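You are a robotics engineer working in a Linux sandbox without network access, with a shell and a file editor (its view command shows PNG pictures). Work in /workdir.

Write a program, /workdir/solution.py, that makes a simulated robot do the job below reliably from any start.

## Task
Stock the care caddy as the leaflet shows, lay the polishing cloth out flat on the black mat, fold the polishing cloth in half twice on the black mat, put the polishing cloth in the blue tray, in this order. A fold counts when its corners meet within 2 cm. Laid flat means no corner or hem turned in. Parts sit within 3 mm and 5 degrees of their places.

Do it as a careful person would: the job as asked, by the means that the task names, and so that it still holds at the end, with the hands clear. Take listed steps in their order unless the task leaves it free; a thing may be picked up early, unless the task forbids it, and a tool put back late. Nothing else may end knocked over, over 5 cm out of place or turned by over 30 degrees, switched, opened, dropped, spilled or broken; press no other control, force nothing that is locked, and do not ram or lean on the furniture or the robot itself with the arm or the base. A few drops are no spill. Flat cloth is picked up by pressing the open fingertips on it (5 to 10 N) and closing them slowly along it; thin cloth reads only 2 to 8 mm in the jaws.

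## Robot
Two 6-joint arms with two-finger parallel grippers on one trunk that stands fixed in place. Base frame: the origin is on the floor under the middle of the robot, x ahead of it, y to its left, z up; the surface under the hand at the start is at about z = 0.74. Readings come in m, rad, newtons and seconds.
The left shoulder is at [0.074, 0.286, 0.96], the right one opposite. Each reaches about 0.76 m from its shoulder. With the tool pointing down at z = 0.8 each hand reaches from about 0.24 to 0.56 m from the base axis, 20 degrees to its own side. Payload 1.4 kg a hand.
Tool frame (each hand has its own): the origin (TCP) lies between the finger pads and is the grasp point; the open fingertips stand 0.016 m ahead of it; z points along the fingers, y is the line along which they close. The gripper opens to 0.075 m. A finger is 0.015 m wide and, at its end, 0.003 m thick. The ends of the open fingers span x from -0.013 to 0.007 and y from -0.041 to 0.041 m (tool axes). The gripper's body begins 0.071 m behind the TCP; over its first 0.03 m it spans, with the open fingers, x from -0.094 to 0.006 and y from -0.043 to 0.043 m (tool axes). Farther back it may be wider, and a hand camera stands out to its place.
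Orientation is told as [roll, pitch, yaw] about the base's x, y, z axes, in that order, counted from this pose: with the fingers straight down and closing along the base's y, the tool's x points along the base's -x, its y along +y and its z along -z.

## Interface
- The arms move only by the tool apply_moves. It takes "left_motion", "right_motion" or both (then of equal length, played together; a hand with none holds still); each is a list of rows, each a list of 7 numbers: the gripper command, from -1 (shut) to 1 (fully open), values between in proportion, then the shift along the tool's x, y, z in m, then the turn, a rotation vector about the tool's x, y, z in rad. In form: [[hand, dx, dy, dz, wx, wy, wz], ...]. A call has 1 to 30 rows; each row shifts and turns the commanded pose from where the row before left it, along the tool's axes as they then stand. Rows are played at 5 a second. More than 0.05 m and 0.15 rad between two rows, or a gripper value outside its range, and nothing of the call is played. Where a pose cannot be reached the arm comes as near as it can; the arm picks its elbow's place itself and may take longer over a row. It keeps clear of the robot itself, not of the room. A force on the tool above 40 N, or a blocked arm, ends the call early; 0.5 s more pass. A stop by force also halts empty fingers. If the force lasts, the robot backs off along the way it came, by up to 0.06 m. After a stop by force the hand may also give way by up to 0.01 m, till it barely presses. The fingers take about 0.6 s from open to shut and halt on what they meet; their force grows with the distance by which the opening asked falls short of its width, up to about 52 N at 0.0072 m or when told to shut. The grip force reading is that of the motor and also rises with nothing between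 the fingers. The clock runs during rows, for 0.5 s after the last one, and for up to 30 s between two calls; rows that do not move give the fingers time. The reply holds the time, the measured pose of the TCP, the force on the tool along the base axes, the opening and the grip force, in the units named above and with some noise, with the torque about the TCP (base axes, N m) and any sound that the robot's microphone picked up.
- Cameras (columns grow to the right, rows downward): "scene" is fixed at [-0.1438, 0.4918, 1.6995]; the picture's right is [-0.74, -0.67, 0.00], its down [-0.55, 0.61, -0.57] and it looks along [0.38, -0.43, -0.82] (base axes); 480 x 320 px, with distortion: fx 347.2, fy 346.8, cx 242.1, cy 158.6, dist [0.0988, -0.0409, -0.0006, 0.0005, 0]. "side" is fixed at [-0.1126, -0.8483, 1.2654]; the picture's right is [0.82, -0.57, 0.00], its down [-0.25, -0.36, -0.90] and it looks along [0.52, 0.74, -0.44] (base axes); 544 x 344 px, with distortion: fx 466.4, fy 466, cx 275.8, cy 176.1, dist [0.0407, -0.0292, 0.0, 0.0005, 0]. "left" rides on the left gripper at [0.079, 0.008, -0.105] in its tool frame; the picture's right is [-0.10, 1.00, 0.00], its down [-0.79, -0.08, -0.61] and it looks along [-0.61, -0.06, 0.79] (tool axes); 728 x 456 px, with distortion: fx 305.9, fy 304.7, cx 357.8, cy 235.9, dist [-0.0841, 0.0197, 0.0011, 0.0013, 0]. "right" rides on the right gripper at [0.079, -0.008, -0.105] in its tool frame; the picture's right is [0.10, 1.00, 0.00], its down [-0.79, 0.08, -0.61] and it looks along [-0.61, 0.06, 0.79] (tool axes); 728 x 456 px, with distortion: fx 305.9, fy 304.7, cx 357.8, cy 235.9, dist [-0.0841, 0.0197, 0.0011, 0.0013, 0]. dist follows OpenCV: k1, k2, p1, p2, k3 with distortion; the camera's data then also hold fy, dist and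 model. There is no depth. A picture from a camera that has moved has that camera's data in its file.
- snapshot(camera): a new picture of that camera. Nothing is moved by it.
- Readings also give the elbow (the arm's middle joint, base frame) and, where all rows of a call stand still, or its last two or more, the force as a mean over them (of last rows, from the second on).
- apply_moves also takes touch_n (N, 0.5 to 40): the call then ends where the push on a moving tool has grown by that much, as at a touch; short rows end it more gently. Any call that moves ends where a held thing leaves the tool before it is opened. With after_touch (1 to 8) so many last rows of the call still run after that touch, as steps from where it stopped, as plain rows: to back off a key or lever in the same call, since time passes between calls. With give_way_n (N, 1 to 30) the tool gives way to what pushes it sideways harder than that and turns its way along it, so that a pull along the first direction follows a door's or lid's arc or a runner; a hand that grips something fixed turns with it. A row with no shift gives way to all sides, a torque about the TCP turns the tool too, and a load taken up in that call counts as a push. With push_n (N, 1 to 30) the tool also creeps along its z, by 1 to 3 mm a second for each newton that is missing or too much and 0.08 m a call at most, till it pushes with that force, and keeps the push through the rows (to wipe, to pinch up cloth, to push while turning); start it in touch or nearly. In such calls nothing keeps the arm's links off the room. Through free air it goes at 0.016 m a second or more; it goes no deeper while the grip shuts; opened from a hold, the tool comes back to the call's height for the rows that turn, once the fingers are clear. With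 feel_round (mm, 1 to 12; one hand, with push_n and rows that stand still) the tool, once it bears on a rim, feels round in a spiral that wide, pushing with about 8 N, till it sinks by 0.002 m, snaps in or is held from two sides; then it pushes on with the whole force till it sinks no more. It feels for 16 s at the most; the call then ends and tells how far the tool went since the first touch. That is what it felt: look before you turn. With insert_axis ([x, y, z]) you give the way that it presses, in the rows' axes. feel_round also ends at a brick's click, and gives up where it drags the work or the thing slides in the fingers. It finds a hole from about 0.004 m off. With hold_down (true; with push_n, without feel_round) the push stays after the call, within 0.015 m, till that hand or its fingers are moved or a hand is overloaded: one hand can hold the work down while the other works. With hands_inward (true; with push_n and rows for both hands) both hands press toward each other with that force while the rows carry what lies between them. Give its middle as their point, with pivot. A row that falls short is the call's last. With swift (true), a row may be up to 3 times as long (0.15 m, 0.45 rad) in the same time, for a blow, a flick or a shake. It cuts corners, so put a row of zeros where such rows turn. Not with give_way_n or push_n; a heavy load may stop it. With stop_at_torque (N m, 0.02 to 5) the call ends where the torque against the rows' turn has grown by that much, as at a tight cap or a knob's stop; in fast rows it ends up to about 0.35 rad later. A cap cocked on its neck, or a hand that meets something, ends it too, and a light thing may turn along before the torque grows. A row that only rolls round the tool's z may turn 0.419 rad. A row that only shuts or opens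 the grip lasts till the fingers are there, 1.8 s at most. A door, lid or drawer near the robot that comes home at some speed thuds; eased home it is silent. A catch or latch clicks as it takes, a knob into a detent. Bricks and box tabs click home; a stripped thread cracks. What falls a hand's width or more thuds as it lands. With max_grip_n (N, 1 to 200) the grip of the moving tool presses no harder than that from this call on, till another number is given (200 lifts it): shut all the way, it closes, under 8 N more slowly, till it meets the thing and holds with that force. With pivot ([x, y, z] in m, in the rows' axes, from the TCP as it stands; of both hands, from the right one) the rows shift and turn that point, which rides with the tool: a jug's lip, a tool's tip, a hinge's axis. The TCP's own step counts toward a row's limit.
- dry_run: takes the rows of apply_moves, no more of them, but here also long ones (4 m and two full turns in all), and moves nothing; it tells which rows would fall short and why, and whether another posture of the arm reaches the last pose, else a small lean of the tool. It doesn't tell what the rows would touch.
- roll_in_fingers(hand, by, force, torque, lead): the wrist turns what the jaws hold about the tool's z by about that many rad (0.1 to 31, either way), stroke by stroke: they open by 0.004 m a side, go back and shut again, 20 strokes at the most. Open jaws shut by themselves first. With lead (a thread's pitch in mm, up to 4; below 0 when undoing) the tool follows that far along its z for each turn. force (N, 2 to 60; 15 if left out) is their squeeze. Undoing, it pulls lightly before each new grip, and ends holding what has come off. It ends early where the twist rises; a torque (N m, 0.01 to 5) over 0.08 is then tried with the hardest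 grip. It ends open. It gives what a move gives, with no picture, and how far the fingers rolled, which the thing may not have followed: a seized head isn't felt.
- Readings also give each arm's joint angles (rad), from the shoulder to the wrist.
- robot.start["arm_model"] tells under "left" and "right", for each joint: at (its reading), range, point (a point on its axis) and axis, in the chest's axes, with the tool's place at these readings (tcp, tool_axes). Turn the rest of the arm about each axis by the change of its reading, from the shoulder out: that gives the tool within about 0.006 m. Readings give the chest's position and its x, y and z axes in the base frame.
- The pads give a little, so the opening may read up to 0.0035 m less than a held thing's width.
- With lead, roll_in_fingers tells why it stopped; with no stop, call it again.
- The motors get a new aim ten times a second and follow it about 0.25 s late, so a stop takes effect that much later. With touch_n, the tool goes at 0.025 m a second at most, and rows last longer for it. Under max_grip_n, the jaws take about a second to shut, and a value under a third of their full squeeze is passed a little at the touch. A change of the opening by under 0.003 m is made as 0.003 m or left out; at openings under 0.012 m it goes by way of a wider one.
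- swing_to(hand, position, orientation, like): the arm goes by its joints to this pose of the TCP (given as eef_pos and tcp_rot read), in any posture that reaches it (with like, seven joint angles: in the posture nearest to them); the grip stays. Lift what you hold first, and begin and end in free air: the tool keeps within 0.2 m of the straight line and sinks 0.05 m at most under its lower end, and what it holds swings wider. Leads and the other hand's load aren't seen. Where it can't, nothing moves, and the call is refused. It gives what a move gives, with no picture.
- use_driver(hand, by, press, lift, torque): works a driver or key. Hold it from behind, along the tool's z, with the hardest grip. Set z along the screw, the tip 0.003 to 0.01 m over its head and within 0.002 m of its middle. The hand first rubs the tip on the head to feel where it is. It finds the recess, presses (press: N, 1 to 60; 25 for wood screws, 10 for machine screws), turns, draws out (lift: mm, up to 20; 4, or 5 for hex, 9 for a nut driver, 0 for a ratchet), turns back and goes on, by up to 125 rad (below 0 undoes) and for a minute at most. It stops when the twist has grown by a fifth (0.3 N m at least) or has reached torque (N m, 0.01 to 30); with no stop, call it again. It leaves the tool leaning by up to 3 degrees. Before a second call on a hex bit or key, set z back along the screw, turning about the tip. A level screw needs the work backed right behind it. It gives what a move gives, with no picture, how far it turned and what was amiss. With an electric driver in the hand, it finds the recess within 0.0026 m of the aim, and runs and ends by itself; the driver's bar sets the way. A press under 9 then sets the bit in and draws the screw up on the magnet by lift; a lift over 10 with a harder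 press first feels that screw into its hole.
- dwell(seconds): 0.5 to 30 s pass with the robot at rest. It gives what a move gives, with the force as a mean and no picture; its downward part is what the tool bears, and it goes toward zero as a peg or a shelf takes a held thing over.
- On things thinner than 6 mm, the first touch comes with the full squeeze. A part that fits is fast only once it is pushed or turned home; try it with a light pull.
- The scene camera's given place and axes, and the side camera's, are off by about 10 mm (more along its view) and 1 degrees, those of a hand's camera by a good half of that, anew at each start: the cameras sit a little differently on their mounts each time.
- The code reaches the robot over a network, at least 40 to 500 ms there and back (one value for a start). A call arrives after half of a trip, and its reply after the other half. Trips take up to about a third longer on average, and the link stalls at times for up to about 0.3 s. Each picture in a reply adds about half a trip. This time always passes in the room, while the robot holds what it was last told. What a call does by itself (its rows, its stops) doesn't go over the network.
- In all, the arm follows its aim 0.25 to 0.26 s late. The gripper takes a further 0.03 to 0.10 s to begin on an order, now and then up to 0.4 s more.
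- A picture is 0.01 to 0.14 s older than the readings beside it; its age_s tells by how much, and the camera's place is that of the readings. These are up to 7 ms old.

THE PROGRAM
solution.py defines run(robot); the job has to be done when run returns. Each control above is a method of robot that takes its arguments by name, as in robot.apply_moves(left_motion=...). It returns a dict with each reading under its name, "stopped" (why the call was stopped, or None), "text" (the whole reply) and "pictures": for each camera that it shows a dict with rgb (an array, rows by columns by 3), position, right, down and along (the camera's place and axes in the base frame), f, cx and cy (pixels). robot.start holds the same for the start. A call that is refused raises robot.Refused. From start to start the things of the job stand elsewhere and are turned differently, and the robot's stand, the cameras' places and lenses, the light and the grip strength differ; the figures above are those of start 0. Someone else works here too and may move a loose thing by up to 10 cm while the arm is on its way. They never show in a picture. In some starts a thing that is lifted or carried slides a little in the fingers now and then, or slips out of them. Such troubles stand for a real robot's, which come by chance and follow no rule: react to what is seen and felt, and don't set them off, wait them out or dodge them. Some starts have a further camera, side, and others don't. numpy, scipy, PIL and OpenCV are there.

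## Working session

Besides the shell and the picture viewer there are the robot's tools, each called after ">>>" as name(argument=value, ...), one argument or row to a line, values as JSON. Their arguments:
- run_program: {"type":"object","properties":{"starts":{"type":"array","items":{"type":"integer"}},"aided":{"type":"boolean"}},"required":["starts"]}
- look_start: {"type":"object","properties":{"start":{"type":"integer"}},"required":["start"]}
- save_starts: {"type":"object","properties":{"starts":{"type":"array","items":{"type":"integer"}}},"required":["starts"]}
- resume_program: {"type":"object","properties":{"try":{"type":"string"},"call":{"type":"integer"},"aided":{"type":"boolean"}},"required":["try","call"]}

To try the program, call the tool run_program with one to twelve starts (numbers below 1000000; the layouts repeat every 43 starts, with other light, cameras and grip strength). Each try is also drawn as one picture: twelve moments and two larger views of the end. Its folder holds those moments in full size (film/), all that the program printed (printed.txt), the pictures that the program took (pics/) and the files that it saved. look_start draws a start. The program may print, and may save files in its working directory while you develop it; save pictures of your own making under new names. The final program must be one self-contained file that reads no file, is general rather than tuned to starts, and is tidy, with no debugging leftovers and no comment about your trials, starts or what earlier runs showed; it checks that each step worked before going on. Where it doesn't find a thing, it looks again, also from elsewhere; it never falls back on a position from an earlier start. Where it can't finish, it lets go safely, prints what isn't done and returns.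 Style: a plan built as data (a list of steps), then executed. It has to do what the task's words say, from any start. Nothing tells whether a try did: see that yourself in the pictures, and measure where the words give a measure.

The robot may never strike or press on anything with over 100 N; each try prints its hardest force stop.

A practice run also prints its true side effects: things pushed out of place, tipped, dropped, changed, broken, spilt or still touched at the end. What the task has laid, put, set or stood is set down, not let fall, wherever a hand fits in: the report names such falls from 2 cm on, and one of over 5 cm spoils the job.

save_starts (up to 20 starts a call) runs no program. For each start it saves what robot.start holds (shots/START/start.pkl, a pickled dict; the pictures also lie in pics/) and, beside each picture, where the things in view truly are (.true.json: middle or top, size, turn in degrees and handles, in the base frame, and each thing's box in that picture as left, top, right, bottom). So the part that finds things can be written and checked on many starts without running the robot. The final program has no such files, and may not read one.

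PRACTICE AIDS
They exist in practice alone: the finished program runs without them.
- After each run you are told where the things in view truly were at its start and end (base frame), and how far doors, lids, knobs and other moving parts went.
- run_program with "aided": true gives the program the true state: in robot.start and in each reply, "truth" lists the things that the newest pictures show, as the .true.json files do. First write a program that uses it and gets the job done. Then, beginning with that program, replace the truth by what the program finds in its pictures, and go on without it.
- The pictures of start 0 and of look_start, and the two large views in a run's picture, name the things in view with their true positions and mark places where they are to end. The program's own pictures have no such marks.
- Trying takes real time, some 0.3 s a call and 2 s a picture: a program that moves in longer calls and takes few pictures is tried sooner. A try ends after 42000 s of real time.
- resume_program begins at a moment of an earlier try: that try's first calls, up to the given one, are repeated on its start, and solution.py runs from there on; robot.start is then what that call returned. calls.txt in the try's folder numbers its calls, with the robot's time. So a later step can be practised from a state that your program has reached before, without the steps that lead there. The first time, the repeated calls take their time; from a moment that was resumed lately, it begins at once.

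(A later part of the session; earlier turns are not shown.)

```bash
cd /workdir; cat src/h_cloth_hands.py src/l_folding.py
```

```text
class Grasp:
    """A place to pinch the cloth, the way into the cloth from there, and the tip that it was measured from."""

    def __init__(self, point, inward, tip=None):
        self.point, self.inward, self.tip = np.array(point, float), inward, tip


class Track:
    """One hand's way with the cloth: its poses from the pinch on, and how far it turns on the way."""

    def __init__(self, side, grasp, cost, poses, turn=0.0):
        self.side, self.grasp, self.cost, self.poses, self.turn = side, grasp, cost, poses, turn
        self.bulk = None

    def inward(self):
        return rot(self.turn * UP) @ self.grasp.inward


class ClothHands:
    """Finding the cloth, and pinching, sliding and releasing it."""

    WIDTH, FORCE, DEPTH = 0.045, 7.0, 0.026
    ROUNDS, LEVEL = 2, 1.0

    def __init__(self, cell):
        self.cell, self.hands = cell, cell.hands
        self.seen = self.quad = None

    @property
    def middle(self):
        return at_height(self.cell.mat.place, MAT_Z)

    def on_ground(self, point):
        return at_height(point, self.cell.ground(point))

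    def footprint(self, views, centre, half, step=0.001):
        things, walls = [[thing for name, thing in self.cell.room.things.items() if name in names] for names in ([*HOLES, "caddy"], ["leaflet"])]
        return Footprint(views, centre, half, self.cell.ground(centre) + 0.003, things, step, walls)

    def close_up(self, side, centre, half=0.1):
        return self.footprint([self.cell.look(side)], centre, half)

    @staticmethod
    def tip_in(cloth, near, outward, within=0.045):
        tip = cloth.outermost(near, outward, within)
        if tip is None:
            raise Hindered("the cloth is not where it was seen")
        return tip

    def view_of_mat(self, side):
        """A picture, set right by the mat's edges where it shows them."""
        view, mat = self.cell.look(side), self.cell.mat
        cloth = ndimage.binary_dilation(view.cached(clothiness) > 0.7, iterations=6)
        seen = sight(view, mat, mat.place, (10, 5, 3), [0.008] * 3 + [0.015] * 3, cloth)
        if seen and seen[2] > 0.6:
            view.pose = view.tool @ nudge(seen[0]) @ view.mount
        return view

    def look_round(self, centre, views):
        """The cloth near this point, from as many more pictures as it takes to see all its edge."""
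        side = "left" if centre[1] > self.middle[1] else "right"
        for back, yaw in [(0.16, -0.35), (0.13, 0.45), (0.05, -1.1), (0.05, 1.1)]:
            views = views + [self.cell.look_at(side, centre, back, 0.22, yaw)]
            cloth = self.footprint(views, centre, 0.26)
            if len(views) > 1 and cloth.free.all():
                break
        return cloth

    def find(self):
        """Looks for the cloth on the mat, and round the mat if it is not there."""
        cell, (x, y, _) = self.cell, self.middle
        with contextlib.suppress(Hindered):
            cell.travel({side: cell.stance(side, [max(x - 0.06, 0.27), y + hand.sign * 0.21, 1.06], -hand.sign * 0.9)
                         for side, hand in self.hands.items()}, dict.fromkeys(SIDES, OPEN_WIDTH), rest=1)
        views = [self.view_of_mat(side) for side in SIDES]
        rough = self.footprint(views, self.middle, 0.56, 0.004)
        places = [rough.middle] * bool(rough.area > 0.006) + list(self.middle + [[0.12, 0.36, 0], [-0.1, 0.36, 0], [0, -0.3, 0], [-0.15, 0, 0]])
        for place in places:
            on_mat = cell.ground(place) == MAT_Z
            self.seen = self.footprint(views, place, 0.28)
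            if not (on_mat and self.seen.area > 0.006 and self.seen.free.all()):
                self.seen = self.look_round(place, views * on_mat)
            if self.seen.area > 0.006:
                self.quad = Quad(self.seen)
                return
        raise Trouble("the polishing cloth was not found")

    def on_mat(self):
        return bool(np.all(np.abs(apply(inverse(level_frame(self.cell.mat.place)), self.seen.outline)[:, :2]) < MAT_HALF))

    def holds(self, side):
        return self.hands[side].grip < -0.9 and 0.0005 < self.hands[side].width < 0.03

    def on_table(self, side, points, yaws, width):
        """For each yaw, the least lean (nan if there is none) at which both fingertips can stand on this point, or on each of several."""
        leans, fitting = np.radians([0, 8, 16, -8, 24, 32, -16, 40]), True
        for point in np.atleast_2d(points):
            poses = with_tips_at(point, tool_axes(np.asarray(yaws, float)[:, None], leans))
            beyond = shifted(poses, 0.025 * UP + 0.012 * level(self.cell.radial(side, point)))
            fitting &= (self.cell.room_at(side, poses, width + 0.005) > 0.002) & (self.cell.room_at(side, beyond, width) > 0.002)
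        return np.where(fitting.any(axis=1), leans[fitting.argmax(axis=1)], np.nan)

    def options(self, side, points, ridge, width=WIDTH):
        """Ways to set the fingers on these points, as (cost, yaw, lean); best with the ridge between them along that heading."""
        radial = self.cell.radial(side, np.atleast_2d(points)[0])
        yaws = radial + wrap(ridge - radial + np.radians(np.arange(0, 360, 15)))
        return sorted((0.5 * abs(wrap(yaw - ridge, math.pi)) + 0.8 * abs(lean) + 0.1 * abs(yaw - radial), yaw, lean)
                      for yaw, lean in zip(yaws, self.on_table(side, points, yaws, width)) if np.isfinite(lean))

    def along(self, side, stations, yaw, lean, turn):
        """Poses through stations (point, share of the turn done); the last stands on the table. None if out of reach."""
        poses = []
        for point, share in stations[:-1]:
            poses.append(self.cell.leaning(side, point, tool_axes(yaw + share * turn, lean * max(0.0, 1 - 2 * share))))
            if poses[-1] is None:
                return None
        end = stations[-1][0]
        last = self.on_table(side, end, [yaw + turn], 0.03)[0]
        if np.isfinite(last):
            return poses + [with_tips_at(end, tool_axes(yaw + turn, last))]
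        last = self.cell.leaning(side, end + 0.008 * UP, tool_axes(yaw + turn), width=0.03)
        return None if last is None else poses + [last]

    def track(self, side, grasp, option, stations, turn=0.0):
        cost, yaw, lean = option
        poses = self.along(side, stations, yaw, lean, turn) if stations else []
        if poses is None:
            return None
        poses = [with_tips_at(grasp.point, tool_axes(yaw, lean))] + poses
        return Track(side, grasp, cost + 0.8 * math.acos(min(1.0, -poses[-1][2, 2])) + 3 * abs(poses[-1][2, 1]), poses, turn)

    def teams(self, tracks, count=3):
        """The cheapest few choices (cost, a track for each hand that has any) in which the arms keep clear of each other."""
        waiting = {side: [Track(side, None, 0.0, [self.cell.home(side)])] for side in SIDES if side not in tracks}
        pairs = itertools.product(*[filter(None, {**tracks, **waiting}[side]) for side in SIDES])
        found = []
        for pair in sorted(pairs, key=lambda pair: pair[0].cost + pair[1].cost):
            for track in pair:
                track.bulk = track.bulk or self.cell.bulk_at(track.side, track.poses, self.WIDTH)
            if between(pair[0].bulk, pair[1].bulk).min() > 0.012:
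                found.append((pair[0].cost + pair[1].cost, [track for track in pair if track.grasp]))
                if len(found) == count:
                    break
        return found

    def pick(self, teams, width=WIDTH):
        """The cheapest of these teams that the robot itself lets through."""
        for _, team in sorted(teams, key=lambda team: team[0])[:8]:
            closer = {track.side: [0, -0.015 * self.hands[track.side].sign * (len(team) - 1), 0] for track in team}
            if self.cell.can({track.side: [shifted(track.poses[0], closer[track.side])] + track.poses for track in team}, width):
                return team
        raise Hindered("the hands cannot get at the cloth there")

    def hover(self, poses, width, height=0.065):
        """Brings the fingers over these poses at that width; a hand with none goes home."""
        cell = self.cell
        goals = {side: cell.above(side, poses[side], height) if side in poses else cell.home(side) for side in SIDES}
        cell.travel(goals, dict.fromkeys(poses, width), rest=1)

    def approach(self, poses):
        """Brings the fingertips exactly over these poses, close above the cloth."""
        self.cell.move({side: [raised(pose, 0.018), raised(pose, 0.009)] for side, pose in poses.items()}, speed=0.12, rest=1)
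        self.cell.rig.trim(list(poses))

    def press(self, poses, force):
        """Sets the fingertips down at these poses, and leans on both alike with about this force."""
        self.approach(poses)
        self.cell.move(poses, speed=0.12, rest=2)
        for _ in range(self.ROUNDS):
            goals = {}
            for side, pose in poses.items():
                hand, now = self.hands[side], self.cell.pose(side)
                over = hand.force[2] - force
                turn = rot(self.LEVEL * (rotvec(pose[:3, :3] @ now[:3, :3].T) @ now[:3, 0]) * now[:3, 0])
                goals[side] = with_tips_at(tips_of(hand.goal) + np.clip(over / (1200 if over > 0 else 450), -0.012, 0.012) * UP, turn @ hand.goal[:3, :3])
            self.cell.rig.go(goals, rest=1)

    def touch(self, poses, force):
        """Lets the shut fingertips creep down at these poses till they bear on the cloth."""
        self.approach(poses)
        self.cell.move({side: raised(pose, 0.002) for side, pose in poses.items()}, speed=0.12)
        self.cell.rig.play({side: [(self.hands[side].goal, -1.0)] * 4 for side in poses}, push_n=force)

    def pinch(self, poses, width=WIDTH, force=FORCE, lift=0.04):
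        """Presses the open fingertips on the cloth, closes them and lifts a little. Returns the hands that hold it."""
        cell, hands = self.cell, {side: self.hands[side] for side in poses}
        self.press(poses, force)
        grips = [grip_for(w) for w in np.linspace(width, 0.006, round(width / 0.009))] + [-1.0]
        for _ in range(2):
            if not cell.rig.play({side: [(hand.goal, grip) for grip in grips if grip <= max(hand.grip, -1.0)] for side, hand in hands.items()}):
                break
        cell.move({side: cell.above(side, pose, lift) for side, pose in poses.items()}, dict.fromkeys(poses, -1.0), speed=0.12, persist=True)
        return [side for side in poses if self.holds(side)]

    def carry(self, ways, speed=0.13):
        """Takes the hands through these poses, and on past any that they cannot quite reach."""
        while self.cell.move(ways, speed=speed, persist=True) and self.cell.rig.legs_left:
            ways = {side: way[-self.cell.rig.legs_left:] for side, way in ways.items()}

    def lower(self, sides):
        """Brings those of these hands that hold the cloth in the air over the mat, and down."""
        cell, ways = self.cell, {}
        for side in sides:
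            point = cell.tips(side)
            if self.holds(side) and point[2] > MAT_Z + 0.03:
                spot = np.clip(point, np.maximum(self.middle - 0.16, [0.3, -1, 0]), self.middle + 0.16)
                ways[side] = [cell.stance(side, at_height(spot, z), heading(cell.pose(side)[:3, 1]) - math.pi / 2) for z in (point[2], MAT_Z + 0.008)]
        if ways:
            self.carry(ways)

    def lift_off(self, sides):
        self.cell.move({side: self.cell.above(side, self.cell.pose(side), 0.06) for side in sides}, persist=True)

    def let_go(self, inwards, width=WIDTH, wipe=0.0):
        """Opens the fingers on the table, the inner one staying where it is; wipes outward by so much, and lifts them."""
        cell, paths = self.cell, {}
        self.lower(inwards)
        for side, inward in inwards.items():
            closing = cell.pose(side)[:3, 1] * [1, 1, 0]
            away = -width / 2 * (closing @ inward) * closing
            paths[side] = [(shifted(self.hands[side].goal, share * away), grip_for(share * width)) for share in (0.25, 0.5, 0.75, 1, 1)]
        if cell.rig.play(paths):
            cell.set_grips(dict.fromkeys(inwards, grip_for(width)), 3)
        if wipe:
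            cell.shift({side: 0.006 * UP - wipe * inward for side, inward in inwards.items()}, speed=0.06)
        self.lift_off(inwards)

    def put_down(self):
        """Lowers whatever the hands hold to the mat, and opens them."""
        holding = [side for side in SIDES if self.holds(side)]
        if holding:
            self.let_go(dict.fromkeys(holding, np.zeros(3)))

    def strokes(self, side, start, end, yaw=None):
        """Tracks on which the shut fingertips slide along the table from start to end, best at this yaw."""
        return [Track(side, Grasp(start, unit(start - end)), cost, [with_tips_at(point, tool_axes(yaw, lean)) for point in (start, end)])
                for cost, yaw, lean in self.options(side, [start, end], self.cell.radial(side, start) if yaw is None else yaw, 0.01)[:9]]

    def slide(self, team, force=4.0):
        """Presses the shut fingertips on the cloth and draws it along their tracks."""
        self.hover({track.side: track.poses[0] for track in team}, 0.0, 0.035)
        self.touch({track.side: track.poses[0] for track in team}, force)
        self.cell.shift({track.side: (track.poses[1] - track.poses[0])[:3, 3] for track in team}, speed=0.06, push_n=force)
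        self.lift_off([track.side for track in team])

    def drag(self, sides, start, by):
        """One of these hands draws the cloth along from a point."""
        start = at_height(start, MAT_Z)
        self.slide(self.pick([team for side in sides for team in self.teams({side: self.strokes(side, start, start + by)})], 0.0))


class Folding(Spreading):
    """Folding the flat cloth twice, each time by lifting its middle line and laying it down doubled, and putting it away."""

    # The way of the fingers as they lay a doubled cloth down, as (distance before the end, height).
    FIRST_LAYING = [(0.21, 0.185), (0.205, 0.135), (0.19, 0.115), (0.13, 0.105), (0.07, 0.06), (0.03, 0.025), (0.008, 0.012), (0, 0.004)]
    SECOND_LAYING = [(0.195, 0.15), (0.19, 0.105), (0.175, 0.09), (0.13, 0.075), (0.085, 0.045), (0.06, 0.025), (0.008, 0.016), (0, 0.008)]

    HEMS, HEM_WIDTH = {"left": [2, 3], "right": [0, 1]}, 0.045
    RIDGE_WIDTH, RIDGE_FIRST = 0.052, True

    def is_halved(self):
        quad = self.quad
        return self.on_mat() and quad.fill > 0.95 and 0.135 < quad.box.min() < 0.156 and 0.275 < quad.size[1] < 0.3

    def is_bundle(self):
        """Whether the cloth has about the shape that two folds give it."""
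        return 0.015 < self.seen.area < 0.024 and self.quad.fill > 0.78 and self.quad.box.max() < 0.18

    def is_quartered(self):
        return self.is_bundle() and self.on_mat() and self.quad.fill > 0.92 and self.quad.box.max() < 0.153

    def in_tray_axes(self, points):
        return apply(inverse(level_frame(self.cell.tray.place)), points)[..., :2]

    def is_over_tray(self):
        return self.is_bundle() and np.abs(self.in_tray_axes(self.seen.middle)).max() < 0.07

    def is_in_tray(self):
        return self.is_bundle() and np.abs(self.in_tray_axes(self.seen.outline)).max() < Tray.half[0] + 0.003

    def reaches(self, cloth, point, inward):
        """How far a close picture shows the cloth to reach from a point near its edge: to the right, to the left and outward."""
        offsets = cloth.outline[cloth.free] - point
        depth, aside = offsets @ inward, offsets @ np.cross(UP, inward)
        ends = [(np.abs(depth - 0.04) < 0.028) & (sign * aside > 0.06) for sign in (-1, 1)]
        if min(end.sum() for end in ends) < 15:
            raise Hindered("the ends of the cloth are not in view")
        lines = [np.polyfit(depth[end], aside[end], 1) for end in ends]
        edge = (np.abs(aside) < 0.05) & (depth < 0.05)
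        return [abs(offset) / math.hypot(1, slope) for slope, offset in lines] + [-np.median(depth[edge]) if edge.sum() > 10 else np.nan]

    def pinch_middles(self, tracks, width, force, inset, thickest=0.03, within=0.0045, tries=4):
        """Each hand pinches midway along its edge of the cloth, and sets the cloth down to try again if that is seen to be off."""
        cell, nudges = self.cell, dict.fromkeys((track.side for track in tracks), 0.0)
        for left_to_go in reversed(range(tries)):
            for track in tracks:
                inward, point = track.grasp.inward, tips_of(track.poses[0])
                right, left, out = self.reaches(self.close_up(track.side, self.quad.middle, 0.26), point, inward)
                track.poses[0] = shifted(track.poses[0], ((left - right) / 2 + nudges[track.side]) * np.cross(UP, inward)
                                         + np.nan_to_num(inset - out) * inward)
                aimed(self, track, right, left, out)
            held, missed = self.pinch({track.side: track.poses[0] for track in tracks}, width, force, 0.022), []
            for track in tracks:
                right, left, _ = self.reaches(self.close_up(track.side, self.quad.middle, 0.26), cell.tips(track.side), track.grasp.inward)
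                off = (right - left) / 2
                pinched(self, track, right, left, off)
                if track.side not in held or left_to_go and (abs(off) > within or right + left > 0.265 or self.hands[track.side].width > thickest):
                    nudges[track.side] -= np.clip(0.4 * off, -0.004, 0.004) * (track.side in held)
                    missed.append(track)
            if not missed:
                return
            tracks = missed
            cell.move({track.side: raised(track.poses[0], 0.006) for track in tracks}, speed=0.1, persist=True)
            cell.set_grips({track.side: grip_for(width) for track in tracks}, 5)
            cell.move({track.side: cell.above(track.side, track.poses[0], 0.08) for track in tracks}, rest=1)
        raise Hindered("the cloth did not come up in the fingers")

    def hem_tracks(self, side, point):
        """Tracks on which a hand lifts the cloth by this point of a side hem, and lays it down square to the robot."""
        cell, quad, sign = self.cell, self.quad, self.hands[side].sign
        end = np.array([max(self.middle[0] - 0.135, 0.31), self.best_place()[1] + sign * (apart(point, quad.middle) + 0.003), MAT_Z])
        stations = [(point + rise * UP, quad.yaw) for rise in (0.07, 0.13, 0.18)] + [(end + [back, 0, rise], 0.0) for back, rise in self.FIRST_LAYING]
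        tracks = []
        for askew, lean in itertools.product((0.0, 0.2, 0.4), (0.15, 0.27, 0.0)):
            turn = -sign * (math.pi / 2 - askew)
            first = with_tips_at(point, tool_axes(quad.yaw + turn, lean))
            if cell.room_at(side, first, self.HEM_WIDTH) > 0.002:
                poses = [cell.leaning(side, spot, tool_axes(yaw + turn, lean), width=0.01) for spot, yaw in stations]
                if not any(pose is None for pose in poses):
                    tracks.append(Track(side, Grasp(point, level(quad.yaw - sign * math.pi / 2)), 3 * askew + abs(lean - 0.15), [first] + poses))
        return tracks

    def fold_once(self):
        """Both hands lift the cloth by the middles of its side hems, and lay it down with the fold toward the robot."""
        hems = {side: self.quad.corners[self.HEMS[side]].mean(axis=0) for side in SIDES}
        team = self.pick(self.teams({side: self.hem_tracks(side, at_height(hems[side] + 0.017 * unit(self.quad.middle - hems[side]), MAT_Z))
                                     for side in SIDES}, 8))
        self.hover({track.side: track.poses[0] for track in team}, self.HEM_WIDTH, 0.11)
        self.pinch_middles(team, self.HEM_WIDTH, self.FORCE, 0.017)
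        spare = (apart(*[self.cell.tips(side) for side in SIDES]) - apart(*[track.grasp.point for track in team])) / 2
        self.carry({track.side: [shifted(pose, -spare * track.grasp.inward) for pose in track.poses[1:]] for track in team})
        self.let_go(dict.fromkeys(SIDES, level(0.0)), wipe=0.025)

    def doubling(self, sides, points, yaw):
        """The track on which a hand that can pinch at all these points lifts the halved cloth by the last, and lays it down to the left."""
        point, teams = points[-1], []
        end = np.array([point[0], self.middle[1] + 0.1, MAT_Z])
        stations = [(point + rise * UP, 0.0) for rise in (0.06, 0.11, 0.15)] + [(end + [0, -back, rise], 1.0) for back, rise in self.SECOND_LAYING]
        for side in sides:
            lean = self.on_table(side, points, [yaw], self.RIDGE_WIDTH)[0]
            if np.isfinite(lean):
                teams += self.teams({side: [self.track(side, Grasp(point, level(yaw)), (abs(lean), yaw, lean), stations, -yaw)]})
        return self.pick(teams, self.RIDGE_WIDTH)[0]

    def raise_ridge(self, side, pose, inward):
        """Pinches the middle of the first fold, where both layers come up together, so that a ridge stays standing across the cloth."""
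        cell, track = self.cell, Track(side, Grasp(tips_of(pose), inward), 0.0, [pose])
        self.hover({side: pose}, self.RIDGE_WIDTH, 0.11)
        self.pinch_middles([track], self.RIDGE_WIDTH, 10.0, 0.018, 0.0058, tries=3)
        cell.move({side: [raised(track.poses[0], 0.04), raised(track.poses[0], 0.018)]}, speed=0.12, persist=True)
        cell.set_grips({side: grip_for(0.04)}, 3)
        cell.move({side: cell.above(side, track.poses[0], 0.1)})

    def fold_again(self):
        """One hand lifts the halved cloth by a ridge across its middle, and lays it down with the new fold to the left."""
        quad, ahead = self.quad, level(self.quad.yaw)
        middle = at_height(quad.middle, MAT_Z)
        near = middle - (quad.size[0] / 2 - 0.018) * ahead
        track = self.doubling(SIDES, [near, middle], quad.yaw)
        side = track.side; say('   side', side, 'lean', round(math.degrees(math.acos(-track.poses[0][2, 2]))), 'ridge first', self.RIDGE_FIRST)
        if self.RIDGE_FIRST:
            self.raise_ridge(side, shifted(track.poses[0], near - middle), ahead)
        self.hover({side: track.poses[0]}, self.RIDGE_WIDTH, 0.11)
        self.pinch_middles([track], self.RIDGE_WIDTH, 3.0 if self.RIDGE_FIRST else 10.0, quad.size[0] / 2, 0.0058, tries=3)
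        self.carry({side: track.poses[1:5]}); stage(self, side, 'hang')
        self.carry({side: track.poses[5:]}); stage(self, side, 'laid')
        self.let_go({side: level(-math.pi / 2)}, wipe=0.025)

    def square_up(self, width=0.07):
        """Closes the fingers part way on the stack of corners from both sides, which pushes the layers into line."""
        corner, inward = self.quad.corners[1], self.quad.inwards[1]
        cell, point = self.cell, at_height(corner + 0.017 * inward, MAT_Z)
        teams = [team for side in SIDES for team in self.teams(
            {side: [self.track(side, Grasp(point, inward), option, []) for option in self.options(side, point, heading(inward), width)
                    if abs(wrap(option[1] - heading(inward), math.pi)) < 0.3]})]
        track, = self.pick(teams, width)
        self.hover({track.side: track.poses[0]}, width)
        tip = self.tip_in(self.close_up(track.side, corner), corner, -inward)
        self.press({track.side: shifted(track.poses[0], (tip - corner) * [1, 1, 0] - 0.003 * inward)}, 6.0)
        cell.set_grips({track.side: grip_for(0.016)}, round(width / 0.009))
        cell.set_grips({track.side: grip_for(0.045)}, 3)
        self.lift_off([track.side])

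    def find_tray(self):
        view = self.cell.look_at("left", self.cell.tray.place, 0.04, 0.26)
        self.cell.tray = self.cell.find(Tray, "left", [view], ndimage.binary_dilation(view.cached(clothiness) > 0.7, iterations=4))
        return view

    def find_in_tray(self):
        view = self.find_tray()
        self.seen = self.look_round(at_height(self.cell.tray.place, MAT_Z), [view])
        if self.seen.area < 0.006 or not self.seen.free.all():
            return self.find()
        self.quad = Quad(self.seen)

    def centre_in_tray(self):
        middle = at_height(self.cell.tray.place, MAT_Z)
        off = (self.seen.middle - middle) * [1, 1, 0]
        self.drag(["left"], self.seen.middle - 0.035 * unit(off), -off)

    def put_away(self):
        """The left hand takes the folded cloth by the corner where both folds meet, and draws it over the rim into the tray."""
        cell, side, quad = self.cell, "left", self.quad
        self.find_tray()
        corner, outward = quad.corners[3], -quad.inwards[3]
        grasp, tracks = Grasp(at_height(corner - 0.026 * outward, MAT_Z), -outward), []
        options = self.options(side, grasp.point, heading(outward), 0.06)[:8]
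        for way in level(wrap(cell.tray.place[2], math.pi / 2) + np.radians([135, 45])):
            end, turn = at_height(cell.tray.place, MAT_Z) + 0.073 * way + 0.012 * np.sign(way[0]) * np.cross(UP, way), wrap(heading(way) - heading(outward))
            stations = [(grasp.point + share * (end - 0.09 * way - grasp.point) + rise * UP, share)
                        for share, rise in ((0.15, 0.05), (0.6, 0.055), (1.0, 0.055))]
            stations += [(end - back * way + rise * UP, 1.0) for back, rise in ((0.04, 0.04), (0.005, 0.025), (0.0, 0.008))]
            tracks += [self.track(side, grasp, (cost + 0.6 * abs(turn), yaw, lean), stations, turn) for cost, yaw, lean in options]
        track, = self.pick(self.teams({side: tracks}), 0.03); say('   tray turn', round(math.degrees(track.turn)), 'cost', round(track.cost, 2))
        self.hover({side: track.poses[0]}, 0.06)
        tip = self.tip_in(self.close_up(side, corner), corner, outward)
        if not self.pinch({side: shifted(track.poses[0], (tip + 0.004 * outward - corner) * [1, 1, 0])}, 0.06, 6.0, 0.025):
            raise Hindered("the cloth did not come up in the fingers")
        self.carry({side: track.poses[1:]})
        self.let_go({side: np.zeros(3)}, 0.03)
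```

```bash
cd /workdir; cat src/f_cell.py src/b_motion.py
```

```text
class Cell:
    """The robot in true coordinates: moves, pictures and the lie of the table."""

    def __init__(self, robot):
        self.rig = Rig(robot)
        self.hands = self.rig.hands
        self.calibration = Calibration(self.rig)
        self.arms = self.calibration.arms
        self.room = Room()
        self.mat = self.tray = self.caddy = None

    def pose(self, side):
        return self.arms[side].now()

    def tips(self, side):
        return tips_of(self.pose(side))

    def radial(self, side, point):
        return heading(np.asarray(point[:2]) - self.hands[side].arm.base[:2])

    def balls(self, side, poses, width):
        arm = self.hands[side].arm
        return arm_balls(arm, arm.solve(poses), width)

    def bulk(self, side, q, width):
        """The arm's balls both where it truly is and where the robot takes it to be, at one posture or several."""
        model = self.arms[side]
        q = np.atleast_2d(q)
        return arm_balls(model.arm, np.stack([q, q - model.bend(model.loads(q.mean(axis=0)), model.errors)]), width)

    def bulk_at(self, side, poses, width):
        return self.bulk(side, self.hands[side].arm.solve(np.array(poses)), width)

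    def room_at(self, side, poses, width, skip=()):
        """How much room the arm has at a pose, or at each of several; -1 where it cannot get there."""
        arm = self.hands[side].arm
        q = arm.solve(poses)
        return np.where(self.arms[side].allows(q), self.room.clearance(arm_balls(arm, q, width), skip), -1.0)

    def leaning(self, side, point, axes, least=0.0, width=0.0):
        """The pose with the fingertips at this point that leans out from these axes no more than it must."""
        leans = least + np.radians(np.arange(0, 86, 5))
        poses = with_tips_at(point, rot(np.outer(leans, level(self.radial(side, point) - math.pi / 2))) @ axes)
        fitting = np.flatnonzero(self.room_at(side, poses, width) > 0.004)
        return poses[fitting[0]] if len(fitting) else None

    def above(self, side, pose, height):
        """A pose drawn back from this one by that height, leaning out if the arm's reach asks for it."""
        back = -height * unit(pose[:3, 2] - UP)
        found = self.leaning(side, tips_of(pose) + back, pose[:3, :3])
        return self.hands[side].arm.nearest(shifted(pose, back)) if found is None else found

    def stance(self, side, point, yaw=None, least=0.0):
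        yaw = self.radial(side, point) if yaw is None else yaw
        pose = self.leaning(side, np.array(point, float), tool_axes(yaw), least)
        if pose is None:
            raise Hindered(f"the {side} hand cannot reach {np.round(point, 2)}")
        return pose

    def home(self, side):
        middle = 0.0 if self.mat is None else self.mat.place[1]
        return self.stance(side, [0.27, middle + self.hands[side].sign * 0.42, 0.98])

    def move(self, goals, grips=None, **options):
        """Moves the hands to true poses, or through lists of them. Returns why it stopped early, or None."""
        readings = {side: [self.arms[side].reading_for(pose) for pose in (goal if isinstance(goal, list) else [goal])]
                    for side, goal in goals.items()}
        return self.rig.go(readings, grips, **options)

    def can(self, ways, width):
        """Whether the robot itself would let the hands through these poses; a hand with none goes home."""
        paths = {}
        for side in SIDES:
            way = ways.get(side, [self.home(side)])
            point = tips_of(way[0])
            way = [self.stance(side, [max(point[0], 0.28), point[1], max(point[2], 0.88)])] + way
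            paths[side] = [(self.arms[side].reading_for(pose), grip_for(width)) for pose in way]
        return self.rig.foresee(paths)

    def shift(self, shifts, grips=None, **options):
        return self.rig.go({side: shifted(self.hands[side].goal, by) for side, by in shifts.items()}, grips, **options)

    def bend(self, side, changes, **options):
        """Turns joints by each of these changes in turn, leaving the others where friction holds them."""
        hand = self.hands[side]
        return self.rig.go({side: list(hand.arm.forward(hand.arm.solve(hand.goal) + np.array(changes)))}, **options)

    def ground(self, point):
        return MAT_Z if np.all(np.abs(apply(inverse(level_frame(self.mat.place)), point)[:2]) < MAT_HALF) else TABLE_Z

    def set_grips(self, grips, rows=1):
        paths = {}
        for side, grip in grips.items():
            hand = self.hands[side]
            paths[side] = [(hand.goal, g) for g in np.linspace(hand.grip, grip, rows + 1)[1:]]
        return self.rig.play(paths)

    def sweep(self, side, poses):
        """The arm's postures all along its way, by its joints, through these poses."""
        q = self.hands[side].arm.solve(np.array(poses))
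        return np.vstack([np.linspace(a, b, 12) for a, b in zip(q, q[1:])])

    def way(self, side, start, goal, width):
        """The shortest of a few ways between two poses that keeps clear of the room."""
        ways = [[goal]]
        for height in (0.86, 0.92, 0.98):
            up, over = [self.leaning(side, at_height(tips_of(pose), max(height, tips_of(pose)[2])), pose[:3, :3], width=width)
                        for pose in (start, goal)]
            ways += [[pose for pose in via if pose is not None] + [goal] for via in ([up], [over], [up, over])]
        ways.append(ways[-1][:1] + [self.home(side)] + ways[-1][1:])
        rooms = []
        for way in ways:
            room = self.room.clearance(arm_balls(self.hands[side].arm, self.sweep(side, [start] + way), width))
            if room.min() > min(0.02, room[0], room[-1]) - 0.002:
                return way
            rooms.append(room.min())
        return ways[int(np.argmax(rooms))]

    def schedule(self, goals, widths):
        """Stages, each a way for one hand or both, that take the hands to their goals clear of each other."""
        orders = [[goals]] + [[{side: goals[side]} for side in order] for order in (list(goals), list(goals)[::-1])]
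        for side in SIDES:
            orders.append([{side: self.home(side)}] + [{s: goals[s]} for s in (other_side(side), side) if s in goals])
        tried = []
        for order in orders:
            now, stages, room = {side: self.pose(side) for side in SIDES}, [], []
            for stage in order:
                ways = {side: self.way(side, now[side], goal, widths[side]) for side, goal in stage.items()}
                legs = max(len(way) for way in ways.values())
                ends = {**now, **stage}
                sweeps = [self.sweep(side, ([now[side]] + ways.get(side, []) + [ends[side]] * legs)[:legs + 1]) for side in SIDES]
                room += list(between(*[self.bulk(side, q, widths[side]) for side, q in zip(SIDES, sweeps)]).min(axis=0))
                now = ends
                stages.append(ways)
            if min(room) > min(0.015, room[0], room[-1]) - 0.002:
                return stages
            tried.append((min(room), stages))
        return max(tried, key=lambda t: t[0])[1]

    def travel(self, goals, widths=None, speed=0.25, rest=0):
        """Takes the hands through free air to these poses, with their fingers at these widths."""
        grips = {side: grip_for(width) for side, width in (widths or {}).items()}
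        for _ in range(3):
            spans = {side: max(hand.width, (widths or {}).get(side, 0.0)) for side, hand in self.hands.items()}
            for stage in self.schedule(goals, spans):
                if self.move(stage, grips, speed=speed, rest=rest, by_joints=True, persist=True):
                    self.shift({side: [0, hand.sign * 0.03, 0.02] for side, hand in self.hands.items()})
                    break
            if all(np.dot(gap(self.pose(side), goal), (1, 0.2)) < 0.03 for side, goal in goals.items()):
                return
        raise Hindered("a hand could not get to where it was sent")

    def withdraw(self):
        self.travel({side: self.home(side) for side in SIDES}, dict.fromkeys(SIDES, OPEN_WIDTH))

    def is_withdrawn(self):
        return all(gap(self.pose(side), self.home(side))[0] < 0.04 for side in SIDES)

    def look(self, side):
        view = self.arms[side].adopt(View(self.rig.picture(side)))
        other = other_side(side)
        view.hide_balls(*self.balls(other, self.pose(other), self.hands[other].width))
        view.hide_ledge(TRUNK_X + 0.006, TRUNK_Z)
        return view

    def look_at(self, side, point, back, height, yaw=0.0):
        """A picture taken with the open hand this far short of a point, at this height over the table."""
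        point = at_height(point, TABLE_Z + height) - back * level(yaw)
        with contextlib.suppress(Hindered):
            self.travel({side: self.stance(side, [max(point[0], 0.25), *point[1:]], yaw)}, {side: OPEN_WIDTH}, rest=1)
        return self.look(side)

    def learn(self, views, landmarks, reaches=(12, 6, 3)):
        """Fits the arms' errors anew, with what these pictures show of the landmarks."""
        for view in views:
            for landmark in landmarks:
                seen = sight(view, landmark, landmark.place, reaches, [0.01] * 3 + [0.02] * 3)
                if seen and seen[2] > 0.5:
                    self.calibration.note(view, landmark, *seen[:2], landmark.place)
        self.calibration.refit()
        for view in views:
            self.arms[view.side].settle(view)

    def find(self, kind, side, views, hidden=False):
        """The tray or the caddy, on this hand's side of the mat; looks from other places if these pictures do not show it."""
        centre = self.mat.place[:2] + [0.0, self.hands[side].sign * 0.34]
        stances = [(0.03, 0.28, 0.0), (0.1, 0.3, 0.5), (0.1, 0.3, -0.5), (-0.08, 0.24, 0.0)]
        while True:
            score, found = max([(0.0, None)] + [locate(view, kind, centre, 0.19, 30, hidden) for view in views], key=lambda f: f[0])
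            if score > 0.3:
                self.room.things[kind.name] = (Rim if kind is Tray else Block)(*found.box())
                return found
            if not stances:
                raise Trouble(f"the {kind.name} was not found")
            views, hidden = [self.look_at(side, centre, *stances.pop(0))], False

    def find_mat(self):
        views = [self.arms[side].adopt(View(self.rig.robot.start["pictures"][side])) for side in SIDES]
        for side in SIDES + (None,):
            score, place = max((match_rectangle(view, Mat, (0.42, 0.0), 0.25) for view in views), key=lambda m: m[0])
            if score > 0.9:
                self.mat = Mat(place)
                return views
            if side is None:
                raise Trouble("the black mat was not found")
            sign = self.hands[side].sign
            views.append(self.look_at(side, [0.4, sign * 0.12], 0.08, 0.3, -sign * 0.5))

    def survey(self):
        """Finds the mat, learns both arms' errors from views of it, and finds what stands round it."""
        views = self.find_mat()
        middle = self.mat.place
        for back, out, z, lean, turn in [(0.10, 0.20, 0.95, 0, -45), (0.12, 0.13, 1.06, 15, -10),
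                                         (0.16, 0.14, 0.93, 0, 30), (-0.02, 0.20, 0.95, 0, -55)]:
            goals = {}
            for side, hand in self.hands.items():
                point = [max(middle[0] - back, 0.27), middle[1] + hand.sign * out, z - 0.016]
                yaw = self.radial(side, point) + hand.sign * math.radians(turn)
                goals[side] = self.stance(side, point, yaw, math.radians(lean))
            self.travel(goals, rest=1)
            views += [self.look(side) for side in SIDES]
        for view in views:
            score, place = match_rectangle(view, Mat, middle, 0.06)
            seen = score > 0.9 and sight(view, self.mat, place, (25, 14, 8, 4, 3), [0.02] * 3 + [0.05] * 3)
            if seen and seen[2] > 0.5:
                self.calibration.note(view, self.mat, *seen[:2], place)
        self.learn(views, [])
        self.calibration.sightings.clear()
        self.learn(views, [self.mat])
        score, foot = match_leaflet(views, self.mat)
        if score < 0.4:
            score, foot = match_leaflet(views + [self.look_at("right", middle, 0.08, 0.3, 0.0)], self.mat)
        if score >= 0.4:
            sheet = frame(rot(foot[2] * UP) @ rot([0, 0.32, 0]), at_height(foot, TABLE_Z))
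            self.room.things["leaflet"] = Block(sheet @ frame(np.eye(3), [0.045, 0, 0.14]), (0.05, LEAFLET_WIDTH / 2 + 0.02, 0.15))
        for side, hand in self.hands.items():
            beside = frame(np.eye(3), [0.5, self.mat.place[1] + hand.sign * 0.79, 0.72])
            self.room.things[side + " bench"] = Block(beside, (0.4, 0.2, 0.1))
        self.tray = self.find(Tray, "left", views)
        self.caddy = self.find(Caddy, "right", views)


class Trouble(Exception):
    """A step that cannot be finished."""


class Hindered(Trouble):
    """A move that the arms could not make."""


class Hand:
    """What one hand was last told, and what it last read."""

    FRICTION = np.array([0.0035, 0.010, 0.011, 0.007, 0.005, 0.006])

    def __init__(self, start, side):
        self.side = side
        self.sign = 1.0 if side == "left" else -1.0
        self.arm = Kinematics(start, side)
        self.read(start)
        self.goal = self.arm.first.copy()
        self.aim = self.arm.first.copy()
        self.lead = np.zeros(6)
        self.grip = 1.0

    def read(self, reply):
        name = self.side
        self.q = np.array(reply[name + "_joint angles"], float)[Kinematics.JOINTS]
        axes = Rotation.from_euler("xyz", reply[name + "_tcp_rot"]).as_matrix() @ FINGERS_DOWN
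        self.pose = frame(axes, reply[name + "_eef_pos"])
        self.width = reply[name + "_gripper_width"]
        self.force = np.array(reply.get(name + "_mean force", reply[name + "_ft_force"]), float)

    def allow_for(self, error):
        """Takes it that the hand stands this far off its goal, so that the next move makes up for it."""
        self.goal, self.aim = shifted(self.goal, error), shifted(self.aim, error)

    def commands(self, path):
        """For each (pose, grip): the pose to command, led by as much as the joints trail, and that lead."""
        q, lead, result = self.arm.solve(self.goal), self.lead, []
        for pose, _ in path:
            new = self.arm.solve(pose)
            lead = np.clip(lead + 12 * (new - q), -self.FRICTION, self.FRICTION)
            q = new
            result.append((self.arm.forward(q + lead) @ inverse(self.arm.forward(q)) @ pose, lead))
        return result


def grip_for(width):
    return float(np.clip(2 * width / OPEN_WIDTH - 1, -1, 1))


def gap(a, b):
    """Distance and angle between two poses."""
    return np.linalg.norm(a[:3, 3] - b[:3, 3]), np.linalg.norm(rotvec(a[:3, :3].T @ b[:3, :3]))


class Rig:
    """Turns poses in the robot's readings into rows, and keeps track of the commanded poses."""

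    def __init__(self, robot):
        self.robot = robot
        self.hands = {side: Hand(robot.start, side) for side in SIDES}
        self.reply = robot.start
        self.rows_played = self.legs_left = 0

    def take(self, reply):
        self.reply = reply
        for hand in self.hands.values():
            hand.read(reply)
        return reply

    def play(self, paths, **options):
        """Plays lists of (pose, grip), one row each. Returns why it stopped early, or None."""
        count = max(len(path) for path in paths.values())
        for first in range(0, count, 30):
            motions, parts = {}, {}
            for side, path in paths.items():
                hand = self.hands[side]
                part = [(hand.arm.nearest(pose), grip) for pose, grip in (path + path[-1:] * count)[first:min(first + 30, count)]]
                parts[side] = [(*row, *command) for row, command in zip(part, hand.commands(part))]
                rows, last = [], hand.aim
                for _, grip, aim, _ in parts[side]:
                    step = inverse(last) @ aim
                    six = np.r_[step[:3, 3], rotvec(step[:3, :3])]
                    six /= max(1.0, np.linalg.norm(six[:3]) / 0.049, np.linalg.norm(six[3:]) / 0.148)
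                    rows.append([float(v) for v in (grip, *six)])
                    last = last @ nudge(six)
                parts[side][-1] = (*parts[side][-1][:2], last, parts[side][-1][3])
                motions[side + "_motion"] = rows
            reply = self.take(self.robot.apply_moves(**motions, **options))
            why = reply["stopped"] or " ".join(reply[key] for key in reply if "out of reach" in key)
            row = re.search(r"row (\d+)", why)
            played = int(row[1]) - 1 if row else min(29, count - first - 1)
            astray = [self.follow(self.hands[side], part[min(played, len(part) - 1)], options) for side, part in parts.items()]
            if why or any(astray):
                self.rows_played = first + played
                return why or "a hand fell short of its path"
        return None

    def follow(self, hand, row, options):
        """Works out where a call that ended in this row left the commanded pose; true if the hand is far off it."""
        hand.goal, hand.grip, hand.aim, hand.lead = row
        distance, angle = gap(hand.goal, hand.pose)
        astray = angle > 0.1 or (distance > 0.03 and "push_n" not in options)
        if astray or self.reply["stopped"] or any(key.startswith(hand.side) and "out of reach" in key for key in self.reply):
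            hand.goal, hand.aim, hand.lead = hand.pose.copy(), hand.pose.copy(), np.zeros(6)
        elif "push_n" in options:
            along = hand.goal[:3, 2]
            off = along * (along @ (hand.pose[:3, 3] - hand.goal[:3, 3]))
            hand.goal, hand.aim = shifted(hand.goal, off), shifted(hand.aim, off + 0.002 * along)
        return astray

    def route(self, goals, grips=None, speed=0.2, by_joints=False):
        """Rows that take the hands together through their lists of poses, and the leg that each row is on."""
        paths, legs = {side: [] for side in goals}, []
        last = {side: self.hands[side].goal for side in goals}
        for leg in range(max(len(goal) for goal in goals.values())):
            ends = {side: goal[min(leg, len(goal) - 1)] for side, goal in goals.items()}
            curves = {side: self.curve(self.hands[side], last[side], end, by_joints) for side, end in ends.items()}
            rows = 1
            for curve in curves.values():
                poses = [curve(s) for s in np.linspace(0, 1, 7)]
                distance, angle = 6 * np.max([gap(a, b) for a, b in zip(poses, poses[1:])], axis=0)
                rows = max(rows, math.ceil(distance / min(0.035, speed / 5) - 1e-6), math.ceil(angle / 0.11))
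            for side, curve in curves.items():
                grip = (grips or {}).get(side, self.hands[side].grip)
                paths[side] += [(curve((i + 1) / rows), grip) for i in range(rows)]
            legs += [leg] * rows
            last = ends
        return paths, legs

    @staticmethod
    def curve(hand, a, b, by_joints):
        """The way from pose a to b: straight where the arm can do that, else by its joints."""
        qa, qb = hand.arm.solve(a), hand.arm.solve(b)
        if by_joints or not hand.arm.allows(hand.arm.solve(blend(a, b, 0.5))):
            return lambda s: hand.arm.forward(qa + s * (qb - qa))
        return lambda s: blend(a, b, s)

    def go(self, goals, grips=None, speed=0.2, rest=0, by_joints=False, persist=False, **options):
        """Moves through the poses; with persist, on to the end even if something slips from a hand."""
        goals = {side: goal if isinstance(goal, list) else [goal] for side, goal in goals.items()}
        paths, legs = self.route(goals, grips, speed, by_joints)
        stopped = self.play({side: path + path[-1:] * rest for side, path in paths.items()}, **options)
        leg = legs[min(self.rows_played, len(legs) - 1)]
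        self.legs_left = legs[-1] - leg if stopped else 0
        if persist and stopped and "left the tool" in stopped:
            return self.go({side: goal[min(leg, len(goal) - 1):] for side, goal in goals.items()},
                           grips, speed, rest, by_joints, persist, **options)
        if not stopped and not options:
            for side in goals:
                hand = self.hands[side]
                if hand.pose[2, 3] > MAT_Z + 0.1:
                    turn = rot(0.2 * rotvec(hand.pose[:3, :3] @ hand.goal[:3, :3].T))
                    hand.aim = frame(turn @ hand.aim[:3, :3], hand.aim[:3, 3] + 0.3 * (hand.pose[:3, 3] - hand.goal[:3, 3]))
        return stopped

    def trim(self, sides, within=0.0015, tries=3):
        """Works the hands onto their goals against the joints' friction."""
        for _ in range(tries):
            paths = {}
            for side in sides:
                hand = self.hands[side]
                error = hand.pose[:3, 3] - hand.goal[:3, 3]
                if np.linalg.norm(error) > within and hand.force[2] < 5:
                    paths[side] = [(hand.goal, hand.grip)]
                    hand.allow_for(error)
            if not paths or self.play(paths):
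                return

    def foresee(self, paths):
        """Whether the robot finds every (pose, grip) of these lists in reach, once it has got to the first."""
        motions, count = {}, max(len(path) for path in paths.values())
        for side, path in paths.items():
            path = (path + path[-1:] * count)[:count]
            steps = [inverse(a) @ b for a, (b, _) in zip([self.hands[side].aim] + [pose for pose, _ in path], path)]
            motions[side + "_motion"] = [[float(v) for v in (grip, *step[:3, 3], *rotvec(step[:3, :3]))]
                                         for step, (_, grip) in zip(steps, path)]
        try:
            text = self.robot.dry_run(**motions)["text"]
        except self.robot.Refused:
            return False
        return all(rows.strip() == "1" for rows in re.findall(r"fall short: row ([\d, ]+)", text))

    def picture(self, camera):
        return self.robot.snapshot(camera=camera)["pictures"][camera]
```

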